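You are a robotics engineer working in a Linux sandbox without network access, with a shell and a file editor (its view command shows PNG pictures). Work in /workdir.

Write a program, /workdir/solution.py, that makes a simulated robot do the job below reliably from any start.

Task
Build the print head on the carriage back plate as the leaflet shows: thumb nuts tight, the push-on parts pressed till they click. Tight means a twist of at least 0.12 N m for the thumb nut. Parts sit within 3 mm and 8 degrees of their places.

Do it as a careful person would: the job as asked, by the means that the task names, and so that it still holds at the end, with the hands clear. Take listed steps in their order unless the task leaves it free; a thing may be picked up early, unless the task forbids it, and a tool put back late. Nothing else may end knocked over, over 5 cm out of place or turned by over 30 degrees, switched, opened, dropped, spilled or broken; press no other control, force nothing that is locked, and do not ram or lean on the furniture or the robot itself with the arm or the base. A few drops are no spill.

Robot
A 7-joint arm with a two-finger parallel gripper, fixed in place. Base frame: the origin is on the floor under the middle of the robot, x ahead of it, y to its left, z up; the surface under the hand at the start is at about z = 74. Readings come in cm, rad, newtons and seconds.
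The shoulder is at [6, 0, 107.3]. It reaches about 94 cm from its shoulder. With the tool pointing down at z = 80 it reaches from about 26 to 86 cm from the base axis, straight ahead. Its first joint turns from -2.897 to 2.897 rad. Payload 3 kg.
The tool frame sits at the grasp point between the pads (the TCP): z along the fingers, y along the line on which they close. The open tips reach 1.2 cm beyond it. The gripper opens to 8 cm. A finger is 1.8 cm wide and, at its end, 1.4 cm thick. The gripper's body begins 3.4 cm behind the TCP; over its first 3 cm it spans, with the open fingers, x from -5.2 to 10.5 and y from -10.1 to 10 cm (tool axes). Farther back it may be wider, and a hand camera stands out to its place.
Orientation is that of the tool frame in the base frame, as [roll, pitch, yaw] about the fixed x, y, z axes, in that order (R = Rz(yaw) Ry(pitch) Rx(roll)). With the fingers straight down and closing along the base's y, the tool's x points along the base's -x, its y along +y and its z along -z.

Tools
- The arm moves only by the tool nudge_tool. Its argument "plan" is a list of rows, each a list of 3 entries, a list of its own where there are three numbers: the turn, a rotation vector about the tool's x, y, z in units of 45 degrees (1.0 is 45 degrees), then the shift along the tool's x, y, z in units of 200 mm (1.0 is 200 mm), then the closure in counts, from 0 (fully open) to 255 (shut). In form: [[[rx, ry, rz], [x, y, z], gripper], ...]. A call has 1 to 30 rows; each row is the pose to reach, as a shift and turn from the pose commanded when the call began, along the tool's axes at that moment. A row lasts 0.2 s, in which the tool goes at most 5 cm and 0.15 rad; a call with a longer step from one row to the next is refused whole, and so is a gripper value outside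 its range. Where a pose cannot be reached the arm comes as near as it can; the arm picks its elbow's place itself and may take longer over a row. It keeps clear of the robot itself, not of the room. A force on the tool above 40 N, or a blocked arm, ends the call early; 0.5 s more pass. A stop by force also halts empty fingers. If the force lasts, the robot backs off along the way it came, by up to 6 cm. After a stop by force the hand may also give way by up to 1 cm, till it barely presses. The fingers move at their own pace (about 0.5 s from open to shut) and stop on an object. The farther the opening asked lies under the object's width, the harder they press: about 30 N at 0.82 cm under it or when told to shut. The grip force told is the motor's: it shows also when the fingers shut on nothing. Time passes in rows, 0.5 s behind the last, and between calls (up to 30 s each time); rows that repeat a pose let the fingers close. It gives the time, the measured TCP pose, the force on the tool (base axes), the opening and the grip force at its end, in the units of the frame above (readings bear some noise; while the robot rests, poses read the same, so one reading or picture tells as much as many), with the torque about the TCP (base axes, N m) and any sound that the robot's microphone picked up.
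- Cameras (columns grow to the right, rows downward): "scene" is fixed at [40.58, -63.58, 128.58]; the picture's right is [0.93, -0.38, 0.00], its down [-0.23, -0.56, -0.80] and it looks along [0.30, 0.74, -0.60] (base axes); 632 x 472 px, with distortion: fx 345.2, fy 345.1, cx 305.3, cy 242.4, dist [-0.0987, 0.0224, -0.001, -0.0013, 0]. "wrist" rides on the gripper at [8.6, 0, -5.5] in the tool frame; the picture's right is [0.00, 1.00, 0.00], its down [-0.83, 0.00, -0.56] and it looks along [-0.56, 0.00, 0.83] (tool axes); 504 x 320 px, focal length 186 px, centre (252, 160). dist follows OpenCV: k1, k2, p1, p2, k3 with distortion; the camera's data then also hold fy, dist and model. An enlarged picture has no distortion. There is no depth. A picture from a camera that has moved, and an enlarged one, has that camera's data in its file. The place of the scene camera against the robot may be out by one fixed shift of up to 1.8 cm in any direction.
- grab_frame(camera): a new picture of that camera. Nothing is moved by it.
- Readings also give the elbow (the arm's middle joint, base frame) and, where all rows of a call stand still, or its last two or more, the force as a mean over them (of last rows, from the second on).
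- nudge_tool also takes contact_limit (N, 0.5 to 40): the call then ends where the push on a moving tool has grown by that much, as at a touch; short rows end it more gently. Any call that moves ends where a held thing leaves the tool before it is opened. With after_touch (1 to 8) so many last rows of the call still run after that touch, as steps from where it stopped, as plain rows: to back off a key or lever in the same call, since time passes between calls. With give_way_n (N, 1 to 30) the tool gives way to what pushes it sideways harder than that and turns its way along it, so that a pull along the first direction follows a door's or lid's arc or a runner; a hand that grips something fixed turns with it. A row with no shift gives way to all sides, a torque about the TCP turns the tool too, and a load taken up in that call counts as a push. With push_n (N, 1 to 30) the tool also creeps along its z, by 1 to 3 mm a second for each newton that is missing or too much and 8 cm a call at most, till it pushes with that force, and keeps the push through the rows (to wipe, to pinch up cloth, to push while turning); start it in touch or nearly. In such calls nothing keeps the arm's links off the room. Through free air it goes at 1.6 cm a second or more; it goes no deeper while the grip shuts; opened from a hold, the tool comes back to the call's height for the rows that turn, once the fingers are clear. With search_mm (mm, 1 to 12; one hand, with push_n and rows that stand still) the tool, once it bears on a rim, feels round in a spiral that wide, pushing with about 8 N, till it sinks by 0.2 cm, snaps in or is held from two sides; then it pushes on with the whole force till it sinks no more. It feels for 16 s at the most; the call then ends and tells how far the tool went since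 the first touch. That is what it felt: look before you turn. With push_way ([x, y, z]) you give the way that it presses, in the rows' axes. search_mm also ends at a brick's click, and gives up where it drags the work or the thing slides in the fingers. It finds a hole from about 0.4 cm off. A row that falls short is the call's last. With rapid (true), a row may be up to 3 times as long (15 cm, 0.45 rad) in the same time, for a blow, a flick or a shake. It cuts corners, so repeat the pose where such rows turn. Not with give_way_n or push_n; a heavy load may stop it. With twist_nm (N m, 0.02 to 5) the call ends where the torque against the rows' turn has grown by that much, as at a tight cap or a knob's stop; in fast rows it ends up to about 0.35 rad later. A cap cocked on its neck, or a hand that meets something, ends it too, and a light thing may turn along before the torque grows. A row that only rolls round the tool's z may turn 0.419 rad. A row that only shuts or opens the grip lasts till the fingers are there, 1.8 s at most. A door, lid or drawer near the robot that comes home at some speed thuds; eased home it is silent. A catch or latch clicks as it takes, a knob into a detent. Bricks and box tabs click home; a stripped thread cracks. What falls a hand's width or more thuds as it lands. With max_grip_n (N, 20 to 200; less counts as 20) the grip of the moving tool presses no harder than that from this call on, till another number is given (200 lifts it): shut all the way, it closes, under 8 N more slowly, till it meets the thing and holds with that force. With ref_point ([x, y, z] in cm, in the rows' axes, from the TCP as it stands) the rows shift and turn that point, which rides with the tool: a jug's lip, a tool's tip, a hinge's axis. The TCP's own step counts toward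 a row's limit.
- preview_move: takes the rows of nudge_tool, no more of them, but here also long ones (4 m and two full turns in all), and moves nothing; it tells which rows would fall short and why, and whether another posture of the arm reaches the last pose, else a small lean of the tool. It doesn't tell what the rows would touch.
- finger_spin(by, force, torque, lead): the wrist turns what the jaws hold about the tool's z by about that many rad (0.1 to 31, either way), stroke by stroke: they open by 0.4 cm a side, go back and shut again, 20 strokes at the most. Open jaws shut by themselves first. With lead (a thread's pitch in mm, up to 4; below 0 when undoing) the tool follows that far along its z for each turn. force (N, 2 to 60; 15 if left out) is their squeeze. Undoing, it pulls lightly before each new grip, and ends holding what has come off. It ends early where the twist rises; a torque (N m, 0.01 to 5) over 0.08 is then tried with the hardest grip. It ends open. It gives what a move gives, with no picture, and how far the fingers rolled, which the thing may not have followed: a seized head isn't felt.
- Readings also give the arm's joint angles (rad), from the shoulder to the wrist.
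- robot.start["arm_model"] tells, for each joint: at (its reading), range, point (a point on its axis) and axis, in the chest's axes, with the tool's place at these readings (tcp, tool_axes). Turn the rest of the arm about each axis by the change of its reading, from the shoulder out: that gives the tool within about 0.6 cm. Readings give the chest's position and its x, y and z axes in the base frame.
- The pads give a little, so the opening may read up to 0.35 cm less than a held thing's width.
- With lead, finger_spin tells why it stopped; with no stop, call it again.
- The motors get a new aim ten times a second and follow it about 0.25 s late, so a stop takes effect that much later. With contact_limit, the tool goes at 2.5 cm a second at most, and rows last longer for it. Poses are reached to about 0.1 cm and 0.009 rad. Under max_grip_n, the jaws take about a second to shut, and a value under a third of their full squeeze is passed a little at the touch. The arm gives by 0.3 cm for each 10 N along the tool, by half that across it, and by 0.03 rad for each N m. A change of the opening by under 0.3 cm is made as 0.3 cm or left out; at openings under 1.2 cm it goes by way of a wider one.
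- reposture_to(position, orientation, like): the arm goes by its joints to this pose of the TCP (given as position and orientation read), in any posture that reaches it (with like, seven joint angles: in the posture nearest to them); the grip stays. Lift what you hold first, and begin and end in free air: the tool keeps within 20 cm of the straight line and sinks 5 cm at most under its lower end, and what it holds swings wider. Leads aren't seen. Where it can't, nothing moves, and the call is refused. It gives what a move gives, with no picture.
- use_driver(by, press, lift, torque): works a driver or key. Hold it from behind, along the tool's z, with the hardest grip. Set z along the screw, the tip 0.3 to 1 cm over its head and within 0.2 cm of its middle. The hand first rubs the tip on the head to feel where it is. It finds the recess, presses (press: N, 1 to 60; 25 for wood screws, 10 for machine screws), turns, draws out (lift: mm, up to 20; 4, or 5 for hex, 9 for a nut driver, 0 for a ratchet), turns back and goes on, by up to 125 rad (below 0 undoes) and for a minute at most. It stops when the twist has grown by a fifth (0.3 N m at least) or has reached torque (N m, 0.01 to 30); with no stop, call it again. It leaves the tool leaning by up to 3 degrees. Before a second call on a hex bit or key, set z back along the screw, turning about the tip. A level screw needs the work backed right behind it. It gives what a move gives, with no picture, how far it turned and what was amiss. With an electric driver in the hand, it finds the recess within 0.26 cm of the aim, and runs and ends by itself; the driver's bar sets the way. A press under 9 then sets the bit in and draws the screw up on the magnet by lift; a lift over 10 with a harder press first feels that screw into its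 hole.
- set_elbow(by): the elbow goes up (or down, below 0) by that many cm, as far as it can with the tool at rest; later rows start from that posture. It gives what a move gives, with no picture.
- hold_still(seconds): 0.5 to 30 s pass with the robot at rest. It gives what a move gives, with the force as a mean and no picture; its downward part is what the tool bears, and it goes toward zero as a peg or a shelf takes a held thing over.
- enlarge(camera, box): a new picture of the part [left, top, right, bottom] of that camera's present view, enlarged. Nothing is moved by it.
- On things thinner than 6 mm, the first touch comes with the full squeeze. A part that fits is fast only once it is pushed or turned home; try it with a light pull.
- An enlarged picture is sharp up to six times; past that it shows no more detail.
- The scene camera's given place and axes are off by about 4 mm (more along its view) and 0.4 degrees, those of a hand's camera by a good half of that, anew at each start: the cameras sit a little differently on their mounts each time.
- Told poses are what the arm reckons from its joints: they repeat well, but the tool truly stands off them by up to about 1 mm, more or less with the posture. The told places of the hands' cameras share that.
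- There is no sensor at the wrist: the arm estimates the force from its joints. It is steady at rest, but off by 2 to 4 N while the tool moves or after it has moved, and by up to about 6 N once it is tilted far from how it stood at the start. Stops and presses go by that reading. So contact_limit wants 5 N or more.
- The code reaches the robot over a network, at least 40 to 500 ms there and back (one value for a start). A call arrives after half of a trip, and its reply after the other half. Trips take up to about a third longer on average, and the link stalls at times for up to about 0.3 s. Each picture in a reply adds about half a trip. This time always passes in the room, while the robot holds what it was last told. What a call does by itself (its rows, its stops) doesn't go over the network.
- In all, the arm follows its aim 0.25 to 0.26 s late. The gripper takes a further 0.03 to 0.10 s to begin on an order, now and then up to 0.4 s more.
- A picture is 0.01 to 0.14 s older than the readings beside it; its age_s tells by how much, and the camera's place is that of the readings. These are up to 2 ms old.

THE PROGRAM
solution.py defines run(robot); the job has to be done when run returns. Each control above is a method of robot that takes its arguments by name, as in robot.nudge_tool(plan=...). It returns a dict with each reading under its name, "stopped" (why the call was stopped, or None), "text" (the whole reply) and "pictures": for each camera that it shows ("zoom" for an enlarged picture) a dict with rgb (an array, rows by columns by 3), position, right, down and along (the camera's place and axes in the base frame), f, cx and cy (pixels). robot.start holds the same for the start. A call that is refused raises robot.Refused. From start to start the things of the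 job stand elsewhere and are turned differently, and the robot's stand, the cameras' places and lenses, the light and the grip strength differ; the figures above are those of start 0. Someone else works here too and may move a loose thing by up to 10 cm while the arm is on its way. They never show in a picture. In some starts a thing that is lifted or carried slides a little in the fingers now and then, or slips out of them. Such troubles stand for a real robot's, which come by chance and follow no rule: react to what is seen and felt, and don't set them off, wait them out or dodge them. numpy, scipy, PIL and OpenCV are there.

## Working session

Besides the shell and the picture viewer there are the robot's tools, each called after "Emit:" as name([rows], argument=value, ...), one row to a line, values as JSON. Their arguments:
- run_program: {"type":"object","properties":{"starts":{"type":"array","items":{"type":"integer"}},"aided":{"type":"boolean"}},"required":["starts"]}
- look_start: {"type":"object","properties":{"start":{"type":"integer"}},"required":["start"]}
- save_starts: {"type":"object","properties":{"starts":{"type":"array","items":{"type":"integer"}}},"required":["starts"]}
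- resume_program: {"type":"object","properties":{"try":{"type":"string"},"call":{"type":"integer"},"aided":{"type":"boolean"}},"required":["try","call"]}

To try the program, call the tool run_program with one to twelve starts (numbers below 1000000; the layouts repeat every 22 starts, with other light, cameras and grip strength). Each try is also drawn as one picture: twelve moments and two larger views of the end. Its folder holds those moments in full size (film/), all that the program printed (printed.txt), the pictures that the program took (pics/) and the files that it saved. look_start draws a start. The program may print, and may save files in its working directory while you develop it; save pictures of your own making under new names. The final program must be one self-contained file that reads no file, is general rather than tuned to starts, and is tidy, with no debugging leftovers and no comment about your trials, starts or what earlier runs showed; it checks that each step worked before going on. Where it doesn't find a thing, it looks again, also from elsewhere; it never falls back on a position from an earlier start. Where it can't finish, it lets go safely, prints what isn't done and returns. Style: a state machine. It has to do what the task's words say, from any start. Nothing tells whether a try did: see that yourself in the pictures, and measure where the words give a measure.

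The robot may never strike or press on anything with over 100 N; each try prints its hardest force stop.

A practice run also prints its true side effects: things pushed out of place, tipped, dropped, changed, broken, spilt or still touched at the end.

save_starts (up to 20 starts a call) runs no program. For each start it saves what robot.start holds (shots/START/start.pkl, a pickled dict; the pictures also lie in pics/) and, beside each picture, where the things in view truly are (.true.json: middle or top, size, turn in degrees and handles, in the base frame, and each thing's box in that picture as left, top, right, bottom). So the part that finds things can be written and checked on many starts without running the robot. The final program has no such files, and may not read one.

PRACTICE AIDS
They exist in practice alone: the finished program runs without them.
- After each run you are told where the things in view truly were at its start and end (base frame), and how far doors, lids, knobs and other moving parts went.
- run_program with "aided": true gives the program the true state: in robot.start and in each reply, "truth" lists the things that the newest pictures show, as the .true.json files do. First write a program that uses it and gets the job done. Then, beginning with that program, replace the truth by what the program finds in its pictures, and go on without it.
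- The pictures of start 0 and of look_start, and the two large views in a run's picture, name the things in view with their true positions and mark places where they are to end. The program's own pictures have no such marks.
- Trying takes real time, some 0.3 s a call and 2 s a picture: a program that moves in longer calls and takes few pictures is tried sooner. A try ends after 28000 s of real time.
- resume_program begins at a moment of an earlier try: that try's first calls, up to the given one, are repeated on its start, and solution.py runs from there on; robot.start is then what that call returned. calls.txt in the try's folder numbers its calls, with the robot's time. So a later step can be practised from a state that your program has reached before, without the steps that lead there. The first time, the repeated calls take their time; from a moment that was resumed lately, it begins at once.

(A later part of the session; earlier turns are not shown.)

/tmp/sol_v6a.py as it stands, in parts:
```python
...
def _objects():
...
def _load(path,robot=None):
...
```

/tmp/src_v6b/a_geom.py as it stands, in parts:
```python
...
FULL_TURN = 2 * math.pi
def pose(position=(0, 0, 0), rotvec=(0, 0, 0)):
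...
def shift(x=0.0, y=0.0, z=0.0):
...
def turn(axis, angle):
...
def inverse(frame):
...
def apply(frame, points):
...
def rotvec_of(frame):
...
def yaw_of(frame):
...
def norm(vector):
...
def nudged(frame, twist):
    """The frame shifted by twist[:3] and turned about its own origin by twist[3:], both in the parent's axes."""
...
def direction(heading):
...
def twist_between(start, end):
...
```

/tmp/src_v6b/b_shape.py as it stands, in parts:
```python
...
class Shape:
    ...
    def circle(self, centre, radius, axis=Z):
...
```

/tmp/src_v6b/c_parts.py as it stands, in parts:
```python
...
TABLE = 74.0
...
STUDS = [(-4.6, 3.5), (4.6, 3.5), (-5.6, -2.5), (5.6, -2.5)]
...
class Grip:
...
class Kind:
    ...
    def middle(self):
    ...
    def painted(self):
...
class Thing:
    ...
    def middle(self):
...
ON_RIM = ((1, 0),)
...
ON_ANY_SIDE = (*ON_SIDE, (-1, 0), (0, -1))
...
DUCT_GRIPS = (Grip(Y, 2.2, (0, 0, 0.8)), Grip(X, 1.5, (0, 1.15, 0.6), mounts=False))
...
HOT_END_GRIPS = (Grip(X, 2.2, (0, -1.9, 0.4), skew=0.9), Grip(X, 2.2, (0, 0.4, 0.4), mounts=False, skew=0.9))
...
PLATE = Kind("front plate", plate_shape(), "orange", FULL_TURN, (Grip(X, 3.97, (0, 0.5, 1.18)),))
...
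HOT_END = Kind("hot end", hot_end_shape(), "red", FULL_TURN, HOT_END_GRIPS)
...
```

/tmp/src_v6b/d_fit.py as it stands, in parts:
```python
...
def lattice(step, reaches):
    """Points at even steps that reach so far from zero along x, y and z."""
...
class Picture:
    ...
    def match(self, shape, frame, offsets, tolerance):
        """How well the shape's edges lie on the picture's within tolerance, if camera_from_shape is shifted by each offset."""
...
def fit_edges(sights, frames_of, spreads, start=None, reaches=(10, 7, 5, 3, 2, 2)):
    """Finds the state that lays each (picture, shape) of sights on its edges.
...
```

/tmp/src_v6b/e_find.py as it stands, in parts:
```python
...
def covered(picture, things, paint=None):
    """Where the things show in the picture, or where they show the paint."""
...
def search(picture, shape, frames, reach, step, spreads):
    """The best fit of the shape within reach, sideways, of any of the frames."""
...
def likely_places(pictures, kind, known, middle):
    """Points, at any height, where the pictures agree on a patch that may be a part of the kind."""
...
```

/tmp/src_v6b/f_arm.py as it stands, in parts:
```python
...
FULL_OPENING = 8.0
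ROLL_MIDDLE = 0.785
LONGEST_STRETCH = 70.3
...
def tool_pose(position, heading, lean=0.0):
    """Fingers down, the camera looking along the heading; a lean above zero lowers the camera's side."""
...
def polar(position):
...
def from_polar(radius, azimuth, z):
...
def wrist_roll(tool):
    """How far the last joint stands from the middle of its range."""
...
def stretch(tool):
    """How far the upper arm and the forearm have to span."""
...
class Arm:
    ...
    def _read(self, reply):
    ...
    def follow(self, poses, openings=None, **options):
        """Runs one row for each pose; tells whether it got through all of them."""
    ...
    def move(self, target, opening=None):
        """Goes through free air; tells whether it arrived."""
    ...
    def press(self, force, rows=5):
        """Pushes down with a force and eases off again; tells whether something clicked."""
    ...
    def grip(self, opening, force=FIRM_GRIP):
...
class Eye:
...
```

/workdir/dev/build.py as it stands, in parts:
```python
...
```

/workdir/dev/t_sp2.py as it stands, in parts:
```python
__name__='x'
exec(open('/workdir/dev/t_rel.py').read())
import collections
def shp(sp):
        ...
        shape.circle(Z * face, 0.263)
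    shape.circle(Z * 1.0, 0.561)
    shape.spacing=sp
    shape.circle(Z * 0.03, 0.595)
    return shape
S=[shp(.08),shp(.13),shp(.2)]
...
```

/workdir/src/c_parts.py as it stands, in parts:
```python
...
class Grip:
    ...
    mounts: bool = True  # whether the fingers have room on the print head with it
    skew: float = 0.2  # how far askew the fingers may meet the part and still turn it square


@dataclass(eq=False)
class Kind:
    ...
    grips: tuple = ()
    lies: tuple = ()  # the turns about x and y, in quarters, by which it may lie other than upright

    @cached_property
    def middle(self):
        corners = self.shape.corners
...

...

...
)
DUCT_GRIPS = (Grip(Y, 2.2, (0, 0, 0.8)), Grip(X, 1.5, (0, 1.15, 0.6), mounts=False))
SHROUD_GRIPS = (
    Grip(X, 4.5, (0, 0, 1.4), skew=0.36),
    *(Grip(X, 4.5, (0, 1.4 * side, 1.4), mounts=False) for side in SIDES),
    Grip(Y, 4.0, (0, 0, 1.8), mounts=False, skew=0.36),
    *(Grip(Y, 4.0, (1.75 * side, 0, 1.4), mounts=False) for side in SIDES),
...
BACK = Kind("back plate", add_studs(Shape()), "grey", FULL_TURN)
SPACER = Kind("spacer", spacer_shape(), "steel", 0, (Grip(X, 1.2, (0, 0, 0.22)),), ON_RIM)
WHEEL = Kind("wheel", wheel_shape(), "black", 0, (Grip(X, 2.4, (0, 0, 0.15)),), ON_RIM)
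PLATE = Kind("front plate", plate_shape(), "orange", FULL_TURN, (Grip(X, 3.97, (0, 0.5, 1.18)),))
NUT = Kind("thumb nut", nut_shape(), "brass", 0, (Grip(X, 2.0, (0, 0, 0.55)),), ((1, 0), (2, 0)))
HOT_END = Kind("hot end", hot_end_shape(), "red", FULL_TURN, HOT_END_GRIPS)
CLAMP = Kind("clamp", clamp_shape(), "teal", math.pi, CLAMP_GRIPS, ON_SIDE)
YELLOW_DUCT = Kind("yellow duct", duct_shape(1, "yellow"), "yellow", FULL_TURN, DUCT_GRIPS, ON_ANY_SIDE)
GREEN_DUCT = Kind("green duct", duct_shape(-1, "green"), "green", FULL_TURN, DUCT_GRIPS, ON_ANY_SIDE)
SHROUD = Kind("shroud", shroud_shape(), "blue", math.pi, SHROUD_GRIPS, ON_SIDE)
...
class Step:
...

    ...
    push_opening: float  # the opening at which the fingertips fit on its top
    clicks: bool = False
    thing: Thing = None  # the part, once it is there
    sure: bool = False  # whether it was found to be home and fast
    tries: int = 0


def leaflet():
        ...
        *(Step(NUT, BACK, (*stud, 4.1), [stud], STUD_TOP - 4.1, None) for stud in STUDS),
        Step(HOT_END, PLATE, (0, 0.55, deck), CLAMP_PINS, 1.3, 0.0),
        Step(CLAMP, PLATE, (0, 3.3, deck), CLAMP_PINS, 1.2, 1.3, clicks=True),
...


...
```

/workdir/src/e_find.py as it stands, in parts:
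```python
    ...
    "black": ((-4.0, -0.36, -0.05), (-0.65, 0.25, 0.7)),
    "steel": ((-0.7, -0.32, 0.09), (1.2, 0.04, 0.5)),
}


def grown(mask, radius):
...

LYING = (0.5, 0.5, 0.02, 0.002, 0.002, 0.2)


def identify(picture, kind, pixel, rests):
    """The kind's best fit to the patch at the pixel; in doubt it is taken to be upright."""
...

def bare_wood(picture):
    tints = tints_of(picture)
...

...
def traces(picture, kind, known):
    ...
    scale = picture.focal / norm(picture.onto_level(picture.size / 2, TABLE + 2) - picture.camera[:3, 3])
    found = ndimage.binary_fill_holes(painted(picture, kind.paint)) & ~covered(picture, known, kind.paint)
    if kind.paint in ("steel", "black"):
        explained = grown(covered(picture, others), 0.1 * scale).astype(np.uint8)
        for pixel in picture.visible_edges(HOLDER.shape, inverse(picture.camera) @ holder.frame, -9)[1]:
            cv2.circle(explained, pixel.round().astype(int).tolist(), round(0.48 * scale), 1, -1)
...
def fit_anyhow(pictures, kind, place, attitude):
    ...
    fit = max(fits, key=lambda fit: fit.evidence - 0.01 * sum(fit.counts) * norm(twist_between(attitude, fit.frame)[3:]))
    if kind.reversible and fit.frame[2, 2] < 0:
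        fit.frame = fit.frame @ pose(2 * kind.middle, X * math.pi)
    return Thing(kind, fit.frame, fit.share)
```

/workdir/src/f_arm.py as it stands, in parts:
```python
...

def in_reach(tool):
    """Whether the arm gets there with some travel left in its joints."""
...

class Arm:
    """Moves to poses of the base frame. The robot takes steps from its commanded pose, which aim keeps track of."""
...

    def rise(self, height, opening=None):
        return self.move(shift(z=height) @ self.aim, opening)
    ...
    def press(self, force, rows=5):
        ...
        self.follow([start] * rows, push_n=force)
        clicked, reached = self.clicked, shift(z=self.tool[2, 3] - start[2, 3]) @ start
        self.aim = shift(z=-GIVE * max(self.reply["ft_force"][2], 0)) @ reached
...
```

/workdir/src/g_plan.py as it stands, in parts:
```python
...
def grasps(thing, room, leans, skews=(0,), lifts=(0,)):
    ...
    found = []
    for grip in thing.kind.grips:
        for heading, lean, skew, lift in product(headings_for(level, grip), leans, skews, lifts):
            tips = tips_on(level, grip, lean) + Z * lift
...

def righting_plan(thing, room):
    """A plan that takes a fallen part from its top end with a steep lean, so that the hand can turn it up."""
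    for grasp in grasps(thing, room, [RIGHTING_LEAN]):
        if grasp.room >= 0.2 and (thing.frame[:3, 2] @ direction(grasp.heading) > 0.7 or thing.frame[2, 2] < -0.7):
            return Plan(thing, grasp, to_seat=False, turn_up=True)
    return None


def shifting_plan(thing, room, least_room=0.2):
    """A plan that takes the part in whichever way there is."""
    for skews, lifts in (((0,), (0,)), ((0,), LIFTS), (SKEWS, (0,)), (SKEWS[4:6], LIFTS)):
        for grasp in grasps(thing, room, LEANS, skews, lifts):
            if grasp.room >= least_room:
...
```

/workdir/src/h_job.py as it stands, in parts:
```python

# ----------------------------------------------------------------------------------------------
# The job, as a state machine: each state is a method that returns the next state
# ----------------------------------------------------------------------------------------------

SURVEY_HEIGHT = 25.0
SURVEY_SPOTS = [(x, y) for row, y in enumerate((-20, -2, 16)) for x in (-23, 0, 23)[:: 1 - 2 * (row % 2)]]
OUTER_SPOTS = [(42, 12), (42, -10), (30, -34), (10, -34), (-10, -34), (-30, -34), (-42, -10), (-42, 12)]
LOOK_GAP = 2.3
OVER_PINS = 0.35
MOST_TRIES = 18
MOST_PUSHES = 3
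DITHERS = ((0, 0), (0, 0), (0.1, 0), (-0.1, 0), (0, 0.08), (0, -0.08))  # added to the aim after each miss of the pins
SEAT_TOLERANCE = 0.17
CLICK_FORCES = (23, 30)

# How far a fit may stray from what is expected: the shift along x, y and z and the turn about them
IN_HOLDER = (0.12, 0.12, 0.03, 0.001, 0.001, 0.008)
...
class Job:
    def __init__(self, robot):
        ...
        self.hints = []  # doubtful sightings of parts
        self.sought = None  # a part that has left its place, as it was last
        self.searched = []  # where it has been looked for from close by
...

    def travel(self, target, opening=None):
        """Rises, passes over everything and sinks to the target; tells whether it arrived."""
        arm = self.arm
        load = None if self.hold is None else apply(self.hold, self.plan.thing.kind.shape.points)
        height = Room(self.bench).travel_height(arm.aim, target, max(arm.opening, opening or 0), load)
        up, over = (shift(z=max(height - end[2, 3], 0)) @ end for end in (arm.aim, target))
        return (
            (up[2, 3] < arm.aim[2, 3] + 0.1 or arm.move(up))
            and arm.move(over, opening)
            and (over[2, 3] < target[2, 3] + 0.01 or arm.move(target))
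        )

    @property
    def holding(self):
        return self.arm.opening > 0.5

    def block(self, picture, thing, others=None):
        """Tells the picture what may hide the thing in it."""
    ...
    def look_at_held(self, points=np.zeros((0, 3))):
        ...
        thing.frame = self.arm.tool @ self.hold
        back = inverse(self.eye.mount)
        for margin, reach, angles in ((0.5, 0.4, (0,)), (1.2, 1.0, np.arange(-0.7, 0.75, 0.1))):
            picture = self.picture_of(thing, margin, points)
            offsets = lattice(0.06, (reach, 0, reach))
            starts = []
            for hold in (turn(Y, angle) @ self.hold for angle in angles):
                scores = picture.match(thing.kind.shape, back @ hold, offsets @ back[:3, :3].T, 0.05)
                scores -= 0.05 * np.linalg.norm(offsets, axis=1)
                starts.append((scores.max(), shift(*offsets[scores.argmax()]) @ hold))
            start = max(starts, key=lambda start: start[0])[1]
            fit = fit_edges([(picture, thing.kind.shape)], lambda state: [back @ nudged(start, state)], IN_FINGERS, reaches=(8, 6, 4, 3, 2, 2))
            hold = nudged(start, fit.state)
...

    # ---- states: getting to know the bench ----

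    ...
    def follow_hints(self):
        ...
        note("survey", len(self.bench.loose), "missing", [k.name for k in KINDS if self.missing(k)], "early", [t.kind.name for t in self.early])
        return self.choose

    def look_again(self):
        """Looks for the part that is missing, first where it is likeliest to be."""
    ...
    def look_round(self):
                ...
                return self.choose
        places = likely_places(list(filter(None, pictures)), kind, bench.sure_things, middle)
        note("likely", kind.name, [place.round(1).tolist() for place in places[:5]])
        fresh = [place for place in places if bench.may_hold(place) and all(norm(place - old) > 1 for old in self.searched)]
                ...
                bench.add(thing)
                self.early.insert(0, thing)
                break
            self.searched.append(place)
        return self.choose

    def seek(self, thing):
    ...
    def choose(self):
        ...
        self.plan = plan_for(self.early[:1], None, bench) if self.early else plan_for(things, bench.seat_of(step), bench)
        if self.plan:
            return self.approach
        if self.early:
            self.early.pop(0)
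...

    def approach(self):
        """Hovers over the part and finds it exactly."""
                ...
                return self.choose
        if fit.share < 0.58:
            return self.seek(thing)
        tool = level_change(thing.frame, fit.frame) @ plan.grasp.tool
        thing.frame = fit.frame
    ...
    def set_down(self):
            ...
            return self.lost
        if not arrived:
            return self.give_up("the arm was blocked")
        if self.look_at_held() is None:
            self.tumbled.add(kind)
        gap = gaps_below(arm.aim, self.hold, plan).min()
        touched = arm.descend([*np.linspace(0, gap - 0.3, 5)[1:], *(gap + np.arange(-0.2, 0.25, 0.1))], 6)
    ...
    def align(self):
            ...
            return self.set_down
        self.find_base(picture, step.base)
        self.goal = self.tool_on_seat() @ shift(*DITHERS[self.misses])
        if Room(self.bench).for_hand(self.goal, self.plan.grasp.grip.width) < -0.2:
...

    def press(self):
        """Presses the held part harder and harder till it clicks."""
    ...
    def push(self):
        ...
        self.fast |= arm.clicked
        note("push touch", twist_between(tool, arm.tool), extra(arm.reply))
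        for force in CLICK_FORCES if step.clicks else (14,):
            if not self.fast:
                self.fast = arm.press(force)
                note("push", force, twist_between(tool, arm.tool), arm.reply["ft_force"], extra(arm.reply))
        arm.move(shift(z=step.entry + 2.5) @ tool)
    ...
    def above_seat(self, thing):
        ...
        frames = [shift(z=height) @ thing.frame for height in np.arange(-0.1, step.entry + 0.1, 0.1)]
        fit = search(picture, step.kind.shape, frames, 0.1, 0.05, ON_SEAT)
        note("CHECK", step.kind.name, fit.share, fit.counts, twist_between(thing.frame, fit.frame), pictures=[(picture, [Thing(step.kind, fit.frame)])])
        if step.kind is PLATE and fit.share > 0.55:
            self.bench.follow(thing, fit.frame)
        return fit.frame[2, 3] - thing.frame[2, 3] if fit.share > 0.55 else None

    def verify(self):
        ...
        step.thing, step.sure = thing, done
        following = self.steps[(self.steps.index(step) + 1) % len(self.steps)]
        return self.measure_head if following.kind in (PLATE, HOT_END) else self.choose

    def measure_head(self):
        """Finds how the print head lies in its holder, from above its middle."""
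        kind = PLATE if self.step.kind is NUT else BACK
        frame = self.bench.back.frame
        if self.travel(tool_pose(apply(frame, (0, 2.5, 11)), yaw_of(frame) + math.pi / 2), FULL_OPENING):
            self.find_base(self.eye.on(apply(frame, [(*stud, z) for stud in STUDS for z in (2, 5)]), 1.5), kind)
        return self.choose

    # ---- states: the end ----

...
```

```bash
cd /workdir; cat > /tmp/e1.py <<'EOF'
import sys; sys.path.insert(0,'/workdir/dev'); from ed import *
# 1 spacer
sub('c','''    shape.circle(Z * 1.0, 0.561)
    shape.circle(Z * 0.03, 0.595)
''','''    shape.circle(Z * 1.0, 0.561)
    shape.spacing = 0.16  # its flank mirrors the bench, so these edges are faint
    shape.circle(Z * 0.03, 0.595)
''')
sub('h','''        if fit.share < 0.58:
            return self.seek(thing)
''','''        faint = any(norm(place - apply(fit.frame, kind.middle)) < 0.3 for place in self.faint)
        if fit.share < (0.36 if faint else 0.58):
            self.faint.append(apply(fit.frame, kind.middle))
            return self.seek(thing)
''')
sub('h','''        self.sought = None  #''','''        self.faint = []  # where a part showed only faintly from close by; found there again, it is believed
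        self.sought = None  #''')
# 2
sub('h','SEAT_TOLERANCE = 0.17','SEAT_TOLERANCE = 0.26')
# 4 twins
sub('c','''    @property
    def reversible(self):
        return not self.period and (2, 0) not in self.lies

''','''    def most_upright(self, frame):
        """Of the poses in which the part looks the same, the one with its top most nearly up."""
        rolls = np.arange(self.rolls) * FULL_TURN / self.rolls
        return max((frame @ pose(self.middle, Y * roll) @ shift(*-self.middle) for roll in rolls), key=lambda twin: twin[2, 2])

''')
sub('c','''by which it may lie other than upright
''','''by which it may lie other than upright
    rolls: int = 1  # how often it is the same in a full turn about y
    spout: np.ndarray = None  # if given, the side that must not come to lie below
''')
sub('c','''(Grip(X, 1.2, (0, 0, 0.22)),), ON_RIM)''','''(Grip(X, 1.2, (0, 0, 0.22)),), ON_RIM, rolls=2)''')
sub('c','''(Grip(X, 2.4, (0, 0, 0.15)),), ON_RIM)''','''(Grip(X, 2.4, (0, 0, 0.15)),), ON_RIM, rolls=2)''')
sub('c','''FULL_TURN, HOT_END_GRIPS)''','''FULL_TURN, HOT_END_GRIPS, rolls=4)''')
sub('e','''    if kind.reversible and fit.frame[2, 2] < 0:
        fit.frame = fit.frame @ pose(2 * kind.middle, X * math.pi)
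    return Thing(kind, fit.frame, fit.share)''','''    return Thing(kind, kind.most_upright(fit.frame), fit.share)''')
# 5 ducts
sub('c','''turn it square
''','''turn it square
    fallen: bool = True  # whether it also serves for a part that has fallen over
''')
sub('c','''DUCT_GRIPS = (Grip(Y, 2.2, (0, 0, 0.8)), Grip(X, 1.5, (0, 1.15, 0.6), mounts=False))''',
'''DUCT_GRIPS = (
    Grip(Y, 2.2, (0, 0, 0.8)),
    Grip(X, 1.5, (0, 1.15, 0.6), mounts=False, fallen=False),
    Grip(Z, 2.2, (0, 0, 1.1), mounts=False),
)''')
sub('c','''"yellow", FULL_TURN, DUCT_GRIPS, ON_ANY_SIDE)''','''"yellow", FULL_TURN, DUCT_GRIPS, ON_ANY_SIDE, spout=X)''')
sub('c','''"green", FULL_TURN, DUCT_GRIPS, ON_ANY_SIDE)''','''"green", FULL_TURN, DUCT_GRIPS, ON_ANY_SIDE, spout=-X)''')
sub('g','''    for grip in thing.kind.grips:
''','''    for grip in (grip for grip in thing.kind.grips if grip.fallen or level.upright):
''')
between('g','def righting_plan','def shifting_plan','''def righting_plan(thing, room):
    """A plan that takes a fallen part with a steep lean, so that the hand can turn it up, or at least half way."""
    spout = thing.kind.spout
    for grasp in grasps(thing, room, [RIGHTING_LEAN]):
        comes_up = direction(grasp.heading) @ thing.frame[:3, :3]
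        half_way = thing.frame[2, 2] < -0.7 if spout is None else comes_up @ spout > 0.7
        if grasp.room >= 0.2 and (comes_up[2] > 0.7 or half_way):
            return Plan(thing, grasp, to_seat=False, turn_up=True)
    return None


''')
# 6 path
between('f','def in_reach','class Arm:','''def overlean(tool):
    """By how much the fingers point farther outward than they can without the wrist flipping over."""
    radius, azimuth, _ = polar(tool[:3, 3])
    return math.atan2(tool[:3, 2] @ direction(azimuth), max(-tool[2, 2], 0.3)) - max(0.05, 0.0127 * radius - 0.36)


def in_reach(tool):
    """Whether the arm gets there with some travel left in its joints."""
    return 22 < stretch(tool) < LONGEST_STRETCH and abs(wrist_roll(tool)) < 2.55 and overlean(tool) < 0


def path(start, end, step=4.0, turn_step=0.13):
    """Poses that lead round the shoulder from start to end, within the arm's reach and the range of its wrist."""
    first, last = polar(start[:3, 3]), polar(end[:3, 3])
    swing = wrist_roll(end) + last[1] - wrist_roll(start) - first[1]
    rest = rotvec_of(turn(Z, -swing) @ end @ inverse(start))
    longest, farthest = max(LONGEST_STRETCH, stretch(start), stretch(end)), max(0, overlean(start), overlean(end))

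    def on_the_way(done):
        tool = turn(Z, done * swing) @ pose(rotvec=done * rest) @ start
        radius, azimuth, z = first + done * (last - first)
        tool[:3, 3] = from_polar(radius, azimuth, z)
        tool = pose(rotvec=direction(azimuth + math.pi / 2) * max(overlean(tool) - farthest, 0)) @ tool
        tool[:3, 3] = from_polar(radius, azimuth, z)
        tool[:3, 3] = from_polar(radius - max(stretch(tool) - longest, 0), azimuth, z)
        return tool

    length = norm((last - first) * (1, max(first[0], last[0]), 1))
    count = max(1, math.ceil(length / step), math.ceil((abs(swing) + norm(rest)) / turn_step))
    poses, done, ahead = [start], 0.0, list(np.arange(count, 0, -1) / count)
    while ahead:
        tool = on_the_way(ahead[-1])
        change = twist_between(poses[-1], tool)
        if norm(change[:3]) > 1.2 * step or norm(change[3:]) > 1.08 * turn_step:
            ahead.append((done + ahead[-1]) / 2)
        else:
            done = ahead.pop()
            poses.append(tool)
    return poses[1:]


''')
sub('f','''    def rise(self, height, opening=None):''','''    def untwist(self):
        """Goes back to the usual posture, high over the bench, if the arm has wound itself up; tells whether it had."""
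        joints = self.reply["joint angles"]
        if abs(joints[2]) < 2.3 and abs(joints[4]) < 2 and joints[5] > -0.4:
            return False
        self.rise(max(TABLE + 30 - self.tool[2, 3], 0))
        azimuth = polar(self.tool[:3, 3])[1]
        tool = tool_pose(from_polar(46, azimuth, TABLE + 38), azimuth + ROLL_MIDDLE)
        angles = Rotation.from_matrix(tool[:3, :3]).as_euler("xyz").tolist()
        self._read(self.robot.reposture_to(position=tool[:3, 3].tolist(), orientation=angles, like=[azimuth, -0.3, 0, 2.2, 0, 1.1, 0]))
        self.aim = self.tool
        return True

    def rise(self, height, opening=None):''')
between('h','    def travel(self','    @property\n    def holding','''    def travel(self, target, opening=None):
        """Rises, passes over everything and sinks to the target; tells whether it arrived."""
        arm = self.arm
        load = None if self.hold is None else apply(self.hold, self.plan.thing.kind.shape.points)
        for _ in range(2):
            height = Room(self.bench).travel_height(arm.aim, target, max(arm.opening, opening or 0), load)
            up, over = (shift(z=max(height - end[2, 3], 0)) @ end for end in (arm.aim, target))
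            passed = (up[2, 3] < arm.aim[2, 3] + 0.1 or arm.move(up)) and arm.move(over, opening)
            if not arm.untwist():
                return passed and (over[2, 3] < target[2, 3] + 0.01 or arm.move(target))
        return False

''')
# 7
sub('h','''        places = likely_places(list(filter(None, pictures)), kind, bench.sure_things, middle)
''','''        pictures = list(filter(None, pictures))
        places = likely_places(pictures, kind, bench.sure_things, middle)
''')
sub('h','''                self.early.insert(0, thing)
                break
''','''                self.early.insert(0, thing)
                for picture in pictures:
                    bench.record(picture)
                break
''')
# 8
sub('e','''    found = ndimage.binary_fill_holes(painted(picture, kind.paint)) & ~covered(picture, known, kind.paint)
''','''    found = ndimage.binary_fill_holes(painted(picture, kind.paint))
    for paint in GOLDEN if kind.paint in GOLDEN else (kind.paint,):
        found &= ~covered(picture, known, paint)
''')
sub('e','''    "steel": ((-0.7, -0.32, 0.09), (1.2, 0.04, 0.5)),
}
''','''    "steel": ((-0.7, -0.32, 0.09), (1.2, 0.04, 0.5)),
}
GOLDEN = ("yellow", "brass")
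''')
EOF
python3 /tmp/e1.py; python3 dev/build.py abcdefgh dev/m_note.py; cat dev/t_joints.py; grep -h "joint angles" runs/027_start7/replies.txt | sed -n '1p;30p;100p;200p'; grep -n "hot end" runs/021_start9/log.txt runs/024_start14/log.txt runs/027_start3/log.txt | cut -c1-200 | grep -v scan
```

```text
2387 lines
import glob,re,sys,numpy as np
np.set_printoptions(precision=2,suppress=True,linewidth=200)
for f in sorted(glob.glob('/workdir/runs/*/replies.txt')):
    run=f.split('/')[-2]
    if run[:3]<sys.argv[1]: continue
    t=open(f).read(); J=np.array([eval(x) for x in re.findall(r'^joint angles: (.*)',t,re.M)])
    if len(J): print(run,'j5',np.abs(J[:,4]).max().round(2),'j6min',J[:,5].min().round(2),'j3',np.abs(J[:,2]).max().round(2),'j7',J[:,6].min().round(2),J[:,6].max().round(2),'short',t.count('out of reach'))
joint angles: [1.105, -0.349, 0.002, 2.517, 0.002, 0.974, 1.107]
joint angles: [0.808, 0.742, 0.323, 1.662, -0.318, 0.801, -0.562]
joint angles: [0.656, 0.806, 0.325, 1.733, -0.382, 0.672, -0.648]
joint angles: [0.4, 0.782, 0.667, 1.894, -0.714, 0.721, -2.44]
runs/021_start9/log.txt:240:794 approach hot end [20.28 50.33 75.08] seat [-.00 -.00 1.00] 2.09 0.00 0 1.40
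runs/021_start9/log.txt:248:816 CHECK hot end 0.62 [732.00] [-.00 .04 .10 -.001 .002 .006] #96
runs/024_start14/log.txt:227:708 approach hot end [53.66 -5.89 75.08] shift [.00 -.00 1.00] 0.69 -0.28 0 1.00
runs/024_start14/log.txt:233:724 approach hot end [54.32 -.47 75.08] seat [-.00 -.00 1.00] -0.01 0.00 0 1.40
runs/024_start14/log.txt:241:740 CHECK hot end 0.58 [753.00] [.11 .05 .30 -.007 -.008 .002] #101
runs/024_start14/log.txt:245:749 CHECK hot end 0.52 [788.00] [.00 .04 .22 .002 -.005 -.008] #103
runs/024_start14/log.txt:247:751 CHECK hot end 0.59 [821.00] [-.06 .04 .43 .002 -.023 -.016] #105
runs/024_start14/log.txt:251:761 CHECK hot end 0.53 [778.00] [.10 .04 .25 .006 .013 -.011] #107
runs/024_start14/log.txt:253:763 CHECK hot end 0.54 [827.00] [.11 .04 .44 .008 .026 -.021] #109
runs/024_start14/log.txt:258:774 likely hot end [58.40 21.50 80.00]
runs/024_start14/log.txt:259:785 examine hot end [58.38 21.48 80.00] 0.82 0.82 [61.25 21.61 79.64] [.01 .15 .99] 78.03 #113 #114 #115
runs/024_start14/log.txt:261:785 approach hot end [61.25 21.61 79.64] shift [.01 .15 .99] -0.02 -0.49 0 1.00
runs/024_start14/log.txt:267:817 approach hot end [48.39 30.23 75.08] seat [-.00 -.00 1.00] 0.36 0.00 0 1.40
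runs/024_start14/log.txt:275:834 CHECK hot end 0.85 [736.00] [.00 .04 -.00 .004 .004 -.002] #122
runs/027_start3/log.txt:161:320 approach hot end [36.40 30.40 75.08] seat [.00 .00 1.00] 1.10 0.00 0 1.40
runs/027_start3/log.txt:164:332 LOST hot end [42.15 51.13 81.70] rel [.04 .49 7.60] from [35.54 28.73 75.58]  injected drop
runs/027_start3/log.txt:166:334 CHECK hot end 0.16 [753.00] [.11 -.11 .63 .003 .001 -.020] #83
runs/027_start3/log.txt:168:335 CHECK hot end 0.11 [838.00] [-.11 .12 1.19 -.010 -.010 -.008] #85
runs/027_start3/log.txt:173:346 likely hot end [37.30 41.50 75.20 35.50 43.00 82.10 42.10 44.80 84.20]
runs/027_start3/log.txt:174:358 examine hot end [37.34 41.52 75.20] 0.77 0.85 [38.04 44.38 77.05] [.01 .60 .80] 74.04 #89 #90 #91
runs/027_start3/log.txt:176:358 approach hot end [38.04 44.38 77.05] shift [.01 .60 .80] 1.28 -0.63 0 1.00
runs/027_start3/log.txt:182:389 approach hot end [27.05 48.40 75.08] seat [.00 .00 1.00] 0.91 0.00 0 1.40
runs/027_start3/log.txt:190:405 CHECK hot end 0.62 [737.00] [-.05 -.05 .21 .010 -.008 .012] #98
runs/027_start3/log.txt:194:414 CHECK hot end 0.53 [784.00] [.10 .10 .28 .001 .002 .006] #100
runs/027_start3/log.txt:196:416 CHECK hot end 0.54 [859.00] [-.06 -.05 .59 .005 -.002 -.011] #102
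runs/027_start3/log.txt:201:427 likely hot end [40.10 49.10 80.00]
runs/027_start3/log.txt:202:438 examine hot end [40.09 49.07 80.00] 0.84 0.81 [42.17 51.14 79.71] [-.99 .13 .01] 78.18 #106 #107 #108
runs/027_start3/log.txt:209:465 likely hot end [40.00 49.20 80.00]
runs/027_start3/log.txt:210:476 examine hot end [39.97 49.24 80.00] 0.83 0.82 [42.18 51.12 79.70] [-.99 .13 -.01] 78.17 #112 #113 #114
runs/027_start3/log.txt:217:502 likely hot end [40.00 49.20 80.00]
runs/027_start3/log.txt:218:514 examine hot end [39.98 49.22 80.00] 0.84 0.81 [42.19 51.14 79.68] [-.99 .13 .00] 78.15 #118 #119 #120
runs/027_start3/log.txt:225:541 likely hot end [40.30 48.90 80.00]
runs/027_start3/log.txt:226:552 examine hot end [40.29 48.94 80.00] 0.64 0.80 [42.17 51.18 79.45] [-.99 .16 .00] 77.81 #124 #125 #126
runs/027_start3/log.txt:233:578 likely hot end [40.00 49.30 80.00]
runs/027_start3/log.txt:234:589 examine hot end [39.97 49.28 80.00] 0.63 0.81 [42.15 51.19 79.46] [-.99 .16 -.00] 77.82 #130 #131 #132
runs/027_start3/log.txt:241:616 likely hot end [40.00 49.30 80.00]
runs/027_start3/log.txt:242:627 examine hot end [39.95 49.29 80.00] 0.62 0.81 [42.15 51.20 79.41] [-.99 .15 .04] 77.76 #136 #137 #138
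runs/027_start3/log.txt:248:654 likely hot end [40.00 49.10 80.00]
runs/027_start3/log.txt:253:669 likely hot end [66.90 23.20 78.50 72.60 28.30 77.60 82.20 13.30 75.80]
runs/027_start3/log.txt:254:683 examine hot end [66.89 23.18 78.50] 0.20 1.00 [69.17 23.20 79.04] [-.08 -.07 .99] 77.87 #145 #146 #147
runs/027_start3/log.txt:255:705 examine hot end [72.59 28.28 77.60] 0.09 1.00 [76.96 28.55 77.59] [-.26 -.50 .82] 75.06 #148 #149 #150
runs/027_start3/log.txt:256:732 examine hot end [82.19 13.28 75.80] 0.19 0.19 [84.86 13.18 74.52] [.06 -.71 .70] 71.21 #151 #152 #153
runs/027_start3/log.txt:261:755 likely hot end [40.10 49.10 80.00]
runs/027_start3/log.txt:266:765 likely hot end [55.80 71.60 78.80 67.20 58.70 76.40]
runs/027_start3/log.txt:267:769 examine hot end [55.80 71.63 78.80] 0.62 0.06 [58.28 73.59 78.42] [.23 -.59 .77] 75.55 #160 #161 #162
runs/027_start3/log.txt:268:784 examine hot end [67.20 58.73 76.40] 0.59 0.00 [68.98 61.19 76.65] [-.18 -.61 .77] 73.72 #163 #164 #165
runs/027_start3/log.txt:273:806 likely hot end [40.10 47.80 81.20 41.60 51.40 75.50]
runs/027_start3/log.txt:274:817 examine hot end [40.12 47.80 81.20] 0.65 0.80 [42.17 51.23 79.46] [.03 .17 .99] 77.77 #169 #170 #171
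runs/027_start3/log.txt:276:817 approach hot end [42.17 51.23 79.46] shift [.03 .17 .99] 0.77 -0.14 0 0.40
runs/027_start3/log.txt:282:848 approach hot end [26.48 48.37 75.08] seat [.00 -.00 1.00] 1.17 0.00 0 1.40
runs/027_start3/log.txt:290:863 CHECK hot end 0.86 [726.00] [.01 .05 -.04 .001 .002 .002] #178
```

```bash
cd /workdir; cat > dev/t_jam.py <<'EOF'
__name__='x'
exec(open('/workdir/dev/t_rel.py').read())
import collections
R=collections.defaultdict(list)
for f in sorted(glob.glob('/workdir/runs/02[1-9]*/log.txt')):
    run=f.split('/')[-2]
    for l in open(f):
        m=re.match(r'\d+ CHECK ([a-z ]+) ([\d.]+) \[.*?\] \[(.*)\] #(\d+)',l)
        if not m or float(m.group(2))<.4: continue
        name=m.group(1); tw=np.array([float(x) for x in m.group(3).split()])
        if name!='hot end':
            k=_objects()['K'+name]; d=_load(f'/workdir/runs/{run}/n{int(m.group(4)):03d}.pkl'); fr=d['things'][0][1]; seat=nudged(fr,-tw)
            c=k.shape.corners; R[name].append((apply(fr,c)-apply(seat,c))[:,2].max()); continue
        p,d=pic(run,int(m.group(4))); fr=d['things'][0][1]; seat=nudged(fr,-tw); seat=pose(seat[:3,3],Z*yaw_of(seat))
        frames=[shift(z=h)@seat for h in np.arange(-.1,1.4,.1)]+[seat@pose((0,-3.5,0),X*a)@shift(y=3.5) for a in np.arange(.03,.25,.03)]
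        fit=search(p,HOT_END.shape,frames,.2,.05,ON_SEAT); c=HOT_END.shape.corners
        print(run,m.group(4),m.group(2),'new %.2f'%fit.share,twist_between(np.eye(4),inverse(seat)@fit.frame),'rise %.2f'%(apply(fit.frame,c)-apply(seat,c))[:,2].max())
for k,v in R.items(): print(k,np.sort(v)[::-1][:12],np.median(v).round(2))
EOF
OMP_NUM_THREADS=1 python3 dev/t_jam.py
```

```text
021_start10 104 0.81 new 0.83 [-0.    0.18 -0.05  0.01 -0.    0.01] rise -0.01
021_start12 84 0.81 new 0.81 [ 0.    0.02 -0.08  0.01  0.    0.  ] rise -0.06
021_start13 84 0.88 new 0.87 [ 0.05  0.   -0.07 -0.   -0.    0.  ] rise -0.07
021_start14 96 0.85 new 0.86 [ 0.04  0.1  -0.07  0.01 -0.01  0.  ] rise -0.04
021_start9 96 0.62 new 0.85 [-0.   -0.02  0.43  0.13  0.   -0.  ] rise 0.97
024_start10 113 0.82 new 0.79 [-0.01 -0.19  0.14 -0.01 -0.   -0.01] rise 0.18
024_start14 101 0.58 new 0.59 [-0.05  0.1   0.11  0.04 -0.01  0.  ] rise 0.29
024_start14 103 0.52 new 0.81 [-0.02  0.16  0.55  0.14 -0.01 -0.01] rise 1.13
024_start14 105 0.59 new 0.83 [-0.03  0.16  0.55  0.14 -0.   -0.01] rise 1.13
024_start14 107 0.53 new 0.53 [-0.04  0.1   0.25 -0.01  0.01 -0.01] rise 0.30
024_start14 109 0.54 new 0.83 [-0.04  0.17  0.55  0.14 -0.   -0.01] rise 1.12
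024_start14 122 0.85 new 0.86 [-0.04  0.   -0.   -0.    0.   -0.  ] rise 0.01
024_start15 98 0.89 new 0.89 [ 0.05 -0.05 -0.03 -0.   -0.01  0.01] rise -0.02
024_start16 86 0.87 new 0.87 [-0.05  0.   -0.02 -0.    0.   -0.01] rise -0.02
024_start17 88 0.88 new 0.88 [ 0.04  0.04 -0.06  0.    0.    0.  ] rise -0.06
024_start18 95 0.84 new 0.84 [-0.   -0.01  0.04  0.01  0.    0.01] rise 0.06
025_start13 295 0.85 new 0.85 [ 0.06  0.   -0.03 -0.    0.    0.01] rise -0.01
025_start16 108 0.87 new 0.87 [-0.05  0.   -0.02 -0.    0.   -0.01] rise -0.01
026_start11 108 0.79 new 0.80 [ 0.03 -0.01 -0.02 -0.   -0.   -0.  ] rise 0.00
026_start13 140 0.86 new 0.83 [ 0.01 -0.04  0.04 -0.    0.01 -0.  ] rise 0.06
026_start19 146 0.85 new 0.85 [-0.01  0.07  0.1   0.02 -0.    0.  ] rise 0.17
026_start2 109 0.85 new 0.84 [ 0.01  0.04 -0.01  0.    0.01 -0.  ] rise -0.00
027_start0 98 0.84 new 0.84 [-0.    0.05 -0.    0.   -0.    0.  ] rise 0.00
027_start3 98 0.62 new 0.87 [ 0.02 -0.06  0.43  0.13 -0.    0.01] rise 0.99
027_start3 100 0.53 new 0.81 [ 0.01 -0.03  0.44  0.13  0.    0.  ] rise 0.98
027_start3 102 0.54 new 0.83 [ 0.03  0.01  0.42  0.13 -0.01  0.01] rise 0.98
027_start3 178 0.86 new 0.87 [-0.03  0.04 -0.04 -0.    0.    0.  ] rise -0.03
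027_start4 104 0.89 new 0.88 [ 0.02 -0.09  0.02 -0.01 -0.    0.  ] rise 0.05
027_start7 94 0.82 new 0.82 [-0.06 -0.03  0.01  0.   -0.01 -0.03] rise 0.02
spacer [2.62 2.58 2.54 2.53 2.53 2.53 2.5  2.45 0.21 0.19 0.19 0.18] 0.09
wheel [1.57 1.56 1.55 1.54 1.54 1.54 1.53 1.51 1.5  1.5  1.49 1.49] -0.01
front plate [ 0.05  0.05  0.04  0.02  0.02  0.01  0.01  0.01  0.01  0.    0.   -0.  ] 0.0
thumb nut [0.61 0.61 0.6  0.59 0.59 0.58 0.57 0.57 0.56 0.55 0.55 0.54] 0.13
clamp [0.16 0.15 0.15 0.14 0.14 0.13 0.12 0.1  0.1  0.09 0.06 0.05] 0.05
yellow duct [0.13 0.12 0.1  0.1  0.08 0.08 0.08 0.08 0.07 0.05 0.04 0.04] 0.07
green duct [0.12 0.1  0.1  0.07 0.06 0.06 0.06 0.05 0.05 0.04 0.04 0.04] 0.05
shroud [0.1  0.1  0.08 0.05 0.04 0.04 0.04 0.03 0.03 0.03 0.   0.  ] 0.03
fan [ 0.06  0.04  0.02  0.02  0.01 -0.01 -0.01 -0.01 -0.01 -0.01 -0.02 -0.03] -0.01
guard [ 0.1   0.09  0.07  0.07  0.06  0.06  0.06  0.04  0.02  0.02  0.   -0.  ] 0.03
```

```bash
cd /workdir; cat > /tmp/t.py <<'EOF'
__name__='x'
exec(open('/workdir/dev/t_rel.py').read())
run='024_start14'
for l in open(f'/workdir/runs/{run}/log.txt'):
    m=re.match(r'\d+ CHECK (hot end) ([\d.]+) \[.*?\] \[(.*)\] #(\d+)',l)
    if not m: continue
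    tw=np.array([float(x) for x in m.group(3).split()])
    p,d=pic(run,int(m.group(4))); fr=d['things'][0][1]; seat=nudged(fr,-tw); seat=pose(seat[:3,3],Z*yaw_of(seat))
    print(m.group(4),apply(inverse(seat),p.camera[:3,3]))
    for a in (.06,.09,.12,.15,.18):
      for reach in (.2,):
        fit=search(p,HOT_END.shape,[seat@pose((0,-3.5,0),X*a)@shift(y=3.5)],reach,.05,ON_SEAT); c=HOT_END.shape.corners
        print('  ',a,reach,'new %.2f'%fit.share,twist_between(np.eye(4),inverse(seat)@fit.frame),'rise %.2f'%(apply(fit.frame,c)-apply(seat,c))[:,2].max())
EOF
OMP_NUM_THREADS=1 python3 /tmp/t.py; python3 dev/mont.py /tmp/m.png 3 1 runs/024_start14/n101.jpg runs/024_start14/n103.jpg runs/024_start14/n107.jpg
```

```text
101 [ -0.12 -10.36  10.67]
   0.06 0.2 new 0.57 [-0.05  0.15  0.22  0.06 -0.    0.  ] rise 0.46
   0.09 0.2 new 0.58 [-0.04  0.13  0.29  0.1   0.   -0.01] rise 0.73
   0.12 0.2 new 0.62 [-0.04  0.18  0.37  0.1   0.01 -0.01] rise 0.78
   0.15 0.2 new 0.82 [-0.04  0.17  0.52  0.14  0.   -0.01] rise 1.11
   0.18 0.2 new 0.72 [-0.02 -0.04  0.53  0.14 -0.01 -0.01] rise 1.10
103 [-0.21 -8.53 12.77]
   0.06 0.2 new 0.58 [-0.01  0.19  0.27  0.07 -0.01 -0.01] rise 0.58
   0.09 0.2 new 0.59 [-0.03  0.19  0.3   0.08  0.01 -0.01] rise 0.64
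   0.12 0.2 new 0.81 [-0.03  0.17  0.54  0.14  0.   -0.01] rise 1.12
   0.15 0.2 new 0.81 [-0.02  0.16  0.55  0.14 -0.01 -0.01] rise 1.13
   0.18 0.2 new 0.72 [-0.02 -0.    0.54  0.14 -0.   -0.01] rise 1.14
105 [-1.03 -8.3  14.88]
   0.06 0.2 new 0.57 [-0.03  0.13  0.23  0.06  0.   -0.02] rise 0.48
   0.09 0.2 new 0.83 [-0.03  0.17  0.53  0.14 -0.   -0.01] rise 1.10
   0.12 0.2 new 0.83 [-0.03  0.17  0.54  0.14 -0.   -0.01] rise 1.11
   0.15 0.2 new 0.83 [-0.03  0.16  0.55  0.14 -0.   -0.01] rise 1.13
   0.18 0.2 new 0.82 [-0.03  0.16  0.56  0.14 -0.   -0.01] rise 1.14
107 [-0.21 -8.56 12.71]
   0.06 0.2 new 0.57 [-0.04  0.19  0.24  0.07  0.   -0.01] rise 0.52
   0.09 0.2 new 0.59 [-0.04  0.19  0.31  0.08  0.01 -0.01] rise 0.66
   0.12 0.2 new 0.79 [-0.03  0.17  0.55  0.14  0.   -0.01] rise 1.13
   0.15 0.2 new 0.80 [-0.03  0.16  0.56  0.14  0.   -0.01] rise 1.15
   0.18 0.2 new 0.79 [-0.02  0.15  0.57  0.14 -0.01 -0.01] rise 1.17
109 [-1.13 -8.36 14.85]
   0.06 0.2 new 0.57 [-0.04  0.18  0.2   0.06  0.01 -0.02] rise 0.48
   0.09 0.2 new 0.83 [-0.04  0.17  0.54  0.13  0.   -0.01] rise 1.10
   0.12 0.2 new 0.83 [-0.04  0.17  0.55  0.14 -0.   -0.01] rise 1.12
   0.15 0.2 new 0.83 [-0.04  0.17  0.56  0.14 -0.   -0.01] rise 1.14
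   0.18 0.2 new 0.83 [-0.04  0.16  0.57  0.14 -0.   -0.01] rise 1.15
122 [ -0.07 -10.4   10.88]
   0.06 0.2 new 0.65 [-0.04  0.1   0.19  0.07  0.    0.  ] rise 0.50
   0.09 0.2 new 0.57 [-0.05  0.16  0.26  0.07 -0.    0.  ] rise 0.56
   0.12 0.2 new 0.52 [-0.06  0.09  0.36  0.11 -0.01  0.01] rise 0.82
   0.15 0.2 new 0.49 [-0.08  0.17  0.48  0.15 -0.    0.02] rise 1.11
   0.18 0.2 new 0.46 [-0.08  0.    0.58  0.17 -0.01  0.02] rise 1.28
```

View /tmp/m.png

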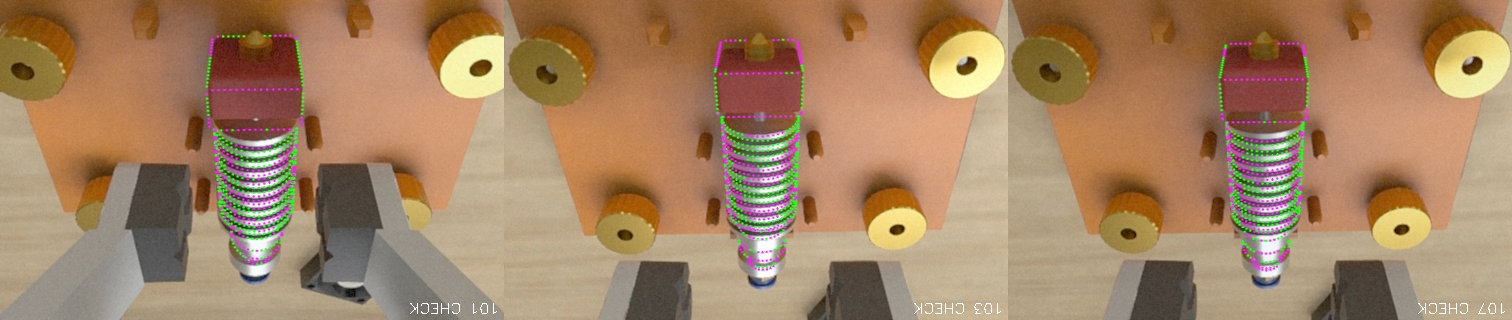

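```bash
cd /workdir; cat > /tmp/e2.py <<'EOF'
import sys; sys.path.insert(0,'/workdir/dev'); from ed import *
sub('c','''    clicks: bool = False
''','''    clicks: bool = False
    caught: np.ndarray = None  # how it lies on its seat if one end is caught on the pins
''')
sub('c','''CLAMP_PINS, 1.3, 0.0),''','''CLAMP_PINS, 1.3, 0.0, caught=pose((0, 0, 0.49), X * 0.14)),''')
sub('e','''def bare_wood(picture):''','''def fit_held(picture, shape, expected, reach, angles):
    """The held part's pose in the tool's frame: about as expected, unless it fits better slid or turned between the pads."""
    back = inverse(picture.camera) @ picture.tool
    offsets = lattice(0.06, (reach, 0, reach))
    holds = [turn(Y, angle) @ expected for angle in angles]
    scores = np.array([picture.match(shape, back @ hold, offsets @ back[:3, :3].T, 0.05) for hold in holds])
    angle, offset = np.unravel_index((scores - 0.05 * np.linalg.norm(offsets, axis=1)).argmax(), scores.shape)

    def fit_from(start, spreads, reaches):
        fit = fit_edges([(picture, shape)], lambda state: [back @ nudged(start, state)], spreads, reaches=reaches)
        return replace(fit, frame=nudged(start, fit.state))

    fits = fit_from(expected, AS_TAKEN, (5, 4, 3, 2, 2)), fit_from(shift(*offsets[offset]) @ holds[angle], IN_FINGERS, (8, 6, 4, 3, 2, 2))
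    return max(fits, key=lambda fit: fit.share)


def bare_wood(picture):''')
sub('e','''LYING = (0.5, 0.5, 0.02, 0.002, 0.002, 0.2)


''','')
sub('e','''# ----------------------------------------------------------------------------------------------


@lru_cache''','''# ----------------------------------------------------------------------------------------------

# How far a fit may stray from what is expected: the shift along x, y and z and the turn about them
LYING = (0.5, 0.5, 0.02, 0.002, 0.002, 0.2)
IN_HOLDER = (0.12, 0.12, 0.03, 0.001, 0.001, 0.008)
AS_TAKEN = (0.05, 0.05, 0.03, 0.003, 0.004, 0.005)
IN_FINGERS = (0.3, 0.08, 0.2, 0.005, 0.05, 0.01)
ON_SEAT = (0.03, 0.03, 0.3, 0.02, 0.02, 0.03)


@lru_cache''')
between('h','# How far a fit may stray','PITCH =','')
between('h','''        back = inverse(self.eye.mount)
        for margin''','''    # ---- states: getting to know''','''        for margin, reach, angles in ((0.5, 0.4, (0,)), (1.2, 1.0, np.arange(-0.7, 0.75, 0.1))):
            picture = self.picture_of(thing, margin, points)
            fit = fit_held(picture, thing.kind.shape, self.hold, reach, angles)
            note("held", fit.share, twist_between(self.hold, fit.frame), fit.spread[[0, 2, 4]], pictures=[(picture, [Thing(thing.kind, picture.tool @ fit.frame)])])
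            if fit.share > 0.55:
                self.hold = fit.frame
                return picture
        return None

''')
sub('h','''        self.find_base(picture, step.base)
        self.goal =''','''        if step.kind is not HOT_END:  # which hides too much of the plate
            self.find_base(picture, step.base)
        self.goal =''')
sub('h','''        if self.plan:
            return self.approach
''','''        if self.plan:
            return self.measure_head if self.plan.to_seat and step.kind in (PLATE, HOT_END) else self.approach
''')
between('h','''        following = self.steps[''','''    # ---- states: the end''','''        return self.choose

''')
sub('h','''    def approach(self):''','''    def measure_head(self):
        """Finds how the print head lies in its holder, from above its middle."""
        frame = self.bench.back.frame
        if self.travel(tool_pose(apply(frame, (0, 2.5, 11)), yaw_of(frame) + math.pi / 2), FULL_OPENING):
            self.find_base(self.eye.on(apply(frame, [(*stud, z) for stud in STUDS for z in (2, 5)]), 1.5), self.step.base)
        return self.approach

    def approach(self):''')
sub('h','''        fit = search(picture, step.kind.shape, frames, 0.1, 0.05, ON_SEAT)
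''','''        fit = search(picture, step.kind.shape, frames, 0.1, 0.05, ON_SEAT)
        if step.caught is not None:
            caught = search(picture, step.kind.shape, [thing.frame @ step.caught], 0.2, 0.05, ON_SEAT)
            fit = max(fit, caught, key=lambda fit: fit.share)
''')
sub('h','''        note("push touch", twist_between(tool, arm.tool), extra(arm.reply))
''','''        note("push touch", twist_between(tool, arm.tool), extra(arm.reply))
        if step.caught is not None:
            arm.press(8, rows=29, sway=SWAY * self.bench.back.frame[:3, 1])
            note("sway", twist_between(tool, arm.tool), arm.reply["ft_force"], extra(arm.reply))
''')
sub('h','CLICK_FORCES = (23, 30)\n','CLICK_FORCES = (23, 30)\nSWAY = 0.4\n')
between('f','    def press(self','        clicked, reached','''    def press(self, force, rows=5, sway=np.zeros(3)):
        """Pushes down with a force, swaying once to and fro, and eases off again; tells whether something clicked."""
        start = self.aim
        ways = np.interp(np.linspace(0, 4, rows), (0, 1, 3, 4), (0, 1, -1, 0))
        self.follow([shift(*way * sway) @ start for way in ways], push_n=force)
''')
sub('h','''        if not arrived:
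            return self.give_up("the arm was blocked")
''','''        if not arrived:
            self.step.tries += 1
            arm.rise(HOVER)
            return self.set_down if self.step.tries <= MOST_TRIES else self.give_up("the arm was blocked")
''')
EOF
python3 /tmp/e2.py; python3 dev/build.py abcdefgh dev/m_note.py; cat > /tmp/t.py <<'EOF'
__name__='x'
exec(open('/workdir/dev/t_rel.py').read())
# path regression: random starts/ends with leans
g=np.random.default_rng(0); worst=np.zeros(2); n=0; L=[]
import time; t0=time.time()
while n<300:
    ts=[]
    for i in range(2):
        az=g.uniform(-1,2); t=tool_pose(from_polar(g.uniform(22,75),az,g.uniform(75,100)),g.uniform(-4,4),g.choice([0,.4,-.4,-.87,.7]))
        if g.random()<.2: t[:3,:3]=pose(rotvec=g.normal(size=3)*.4)[:3,:3]@t[:3,:3]
        ts.append(t)
    if not all(map(in_reach,ts)): continue
    n+=1; P=[ts[0]]+path(*ts); assert norm(twist_between(P[-1],ts[1]))<1e-6
    for a,b in zip(P,P[1:]): w=twist_between(a,b); worst=np.maximum(worst,(norm(w[:3]),norm(w[3:])))
    L.append((len(P),max(map(overlean,P)),max(abs(wrist_roll(p)) for p in P)))
print(worst,np.percentile(L,[50,90,100],axis=0),time.time()-t0)
print(len(path(ts[0],ts[0])))
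EOF
OMP_NUM_THREADS=1 python3 /tmp/t.py;  OMP_NUM_THREADS=1 python3 dev/t_sim.py go
```

```text
2403 lines
[3.99 0.14] [[24.   -0.19  1.83]
 [42.    0.    2.42]
 [57.    0.    2.55]] 1.2332229614257812
1
017_start0 2s: thumb nut; thumb nut; hot end l0.49 r0.4; clamp r0.4; green duct
017_start1 2s: thumb nut; hot end; clamp; yellow duct; green duct; shroud
017_start3 2s: thumb nut; yellow duct l0.38; guard l-0.63 SKEW0.35
017_start4 2s: wheel l0.38; clamp l0.38
017_start6 2s: spacer; wheel l-0.63; thumb nut l-0.38; thumb nut l-0.38; shroud*; hot end l-0.63 SKEW0.70; clamp; yellow duct l0.49; green duct
021_start9 1s: spacer r0.2; NO PLAN spacer
021_start10 2s: spacer; thumb nut; hot end SKEW0.87; clamp; yellow duct; fan l0.38; guard
020_start11 2s: spacer; clamp; shroud; fan l0.38
020_start2 2s: thumb nut l-0.63; clamp l-0.63; green duct
021_start5 2s: spacer; hot end
020_start7 2s: clamp r0.2; green duct; fan
020_start8 1s: NO PLAN wheel
021_start12 2s: clamp; yellow duct; green duct; guard
021_start13 2s: hot end; clamp; yellow duct; green duct
021_start14 2s: spacer; spacer; hot end; clamp; yellow duct; green duct
022_start15 2s: hot end*; spacer; wheel l0.38; thumb nut; thumb nut; clamp; yellow duct; green duct
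022_start16 2s: thumb nut; clamp l-0.38; yellow duct
022_start17 2s: spacer; wheel l-0.49; thumb nut l0.38; clamp; yellow duct
022_start18 2s: shroud* l-0.63 r0.2; spacer; wheel; clamp; yellow duct
022_start19 2s: clamp; green duct; fan
```

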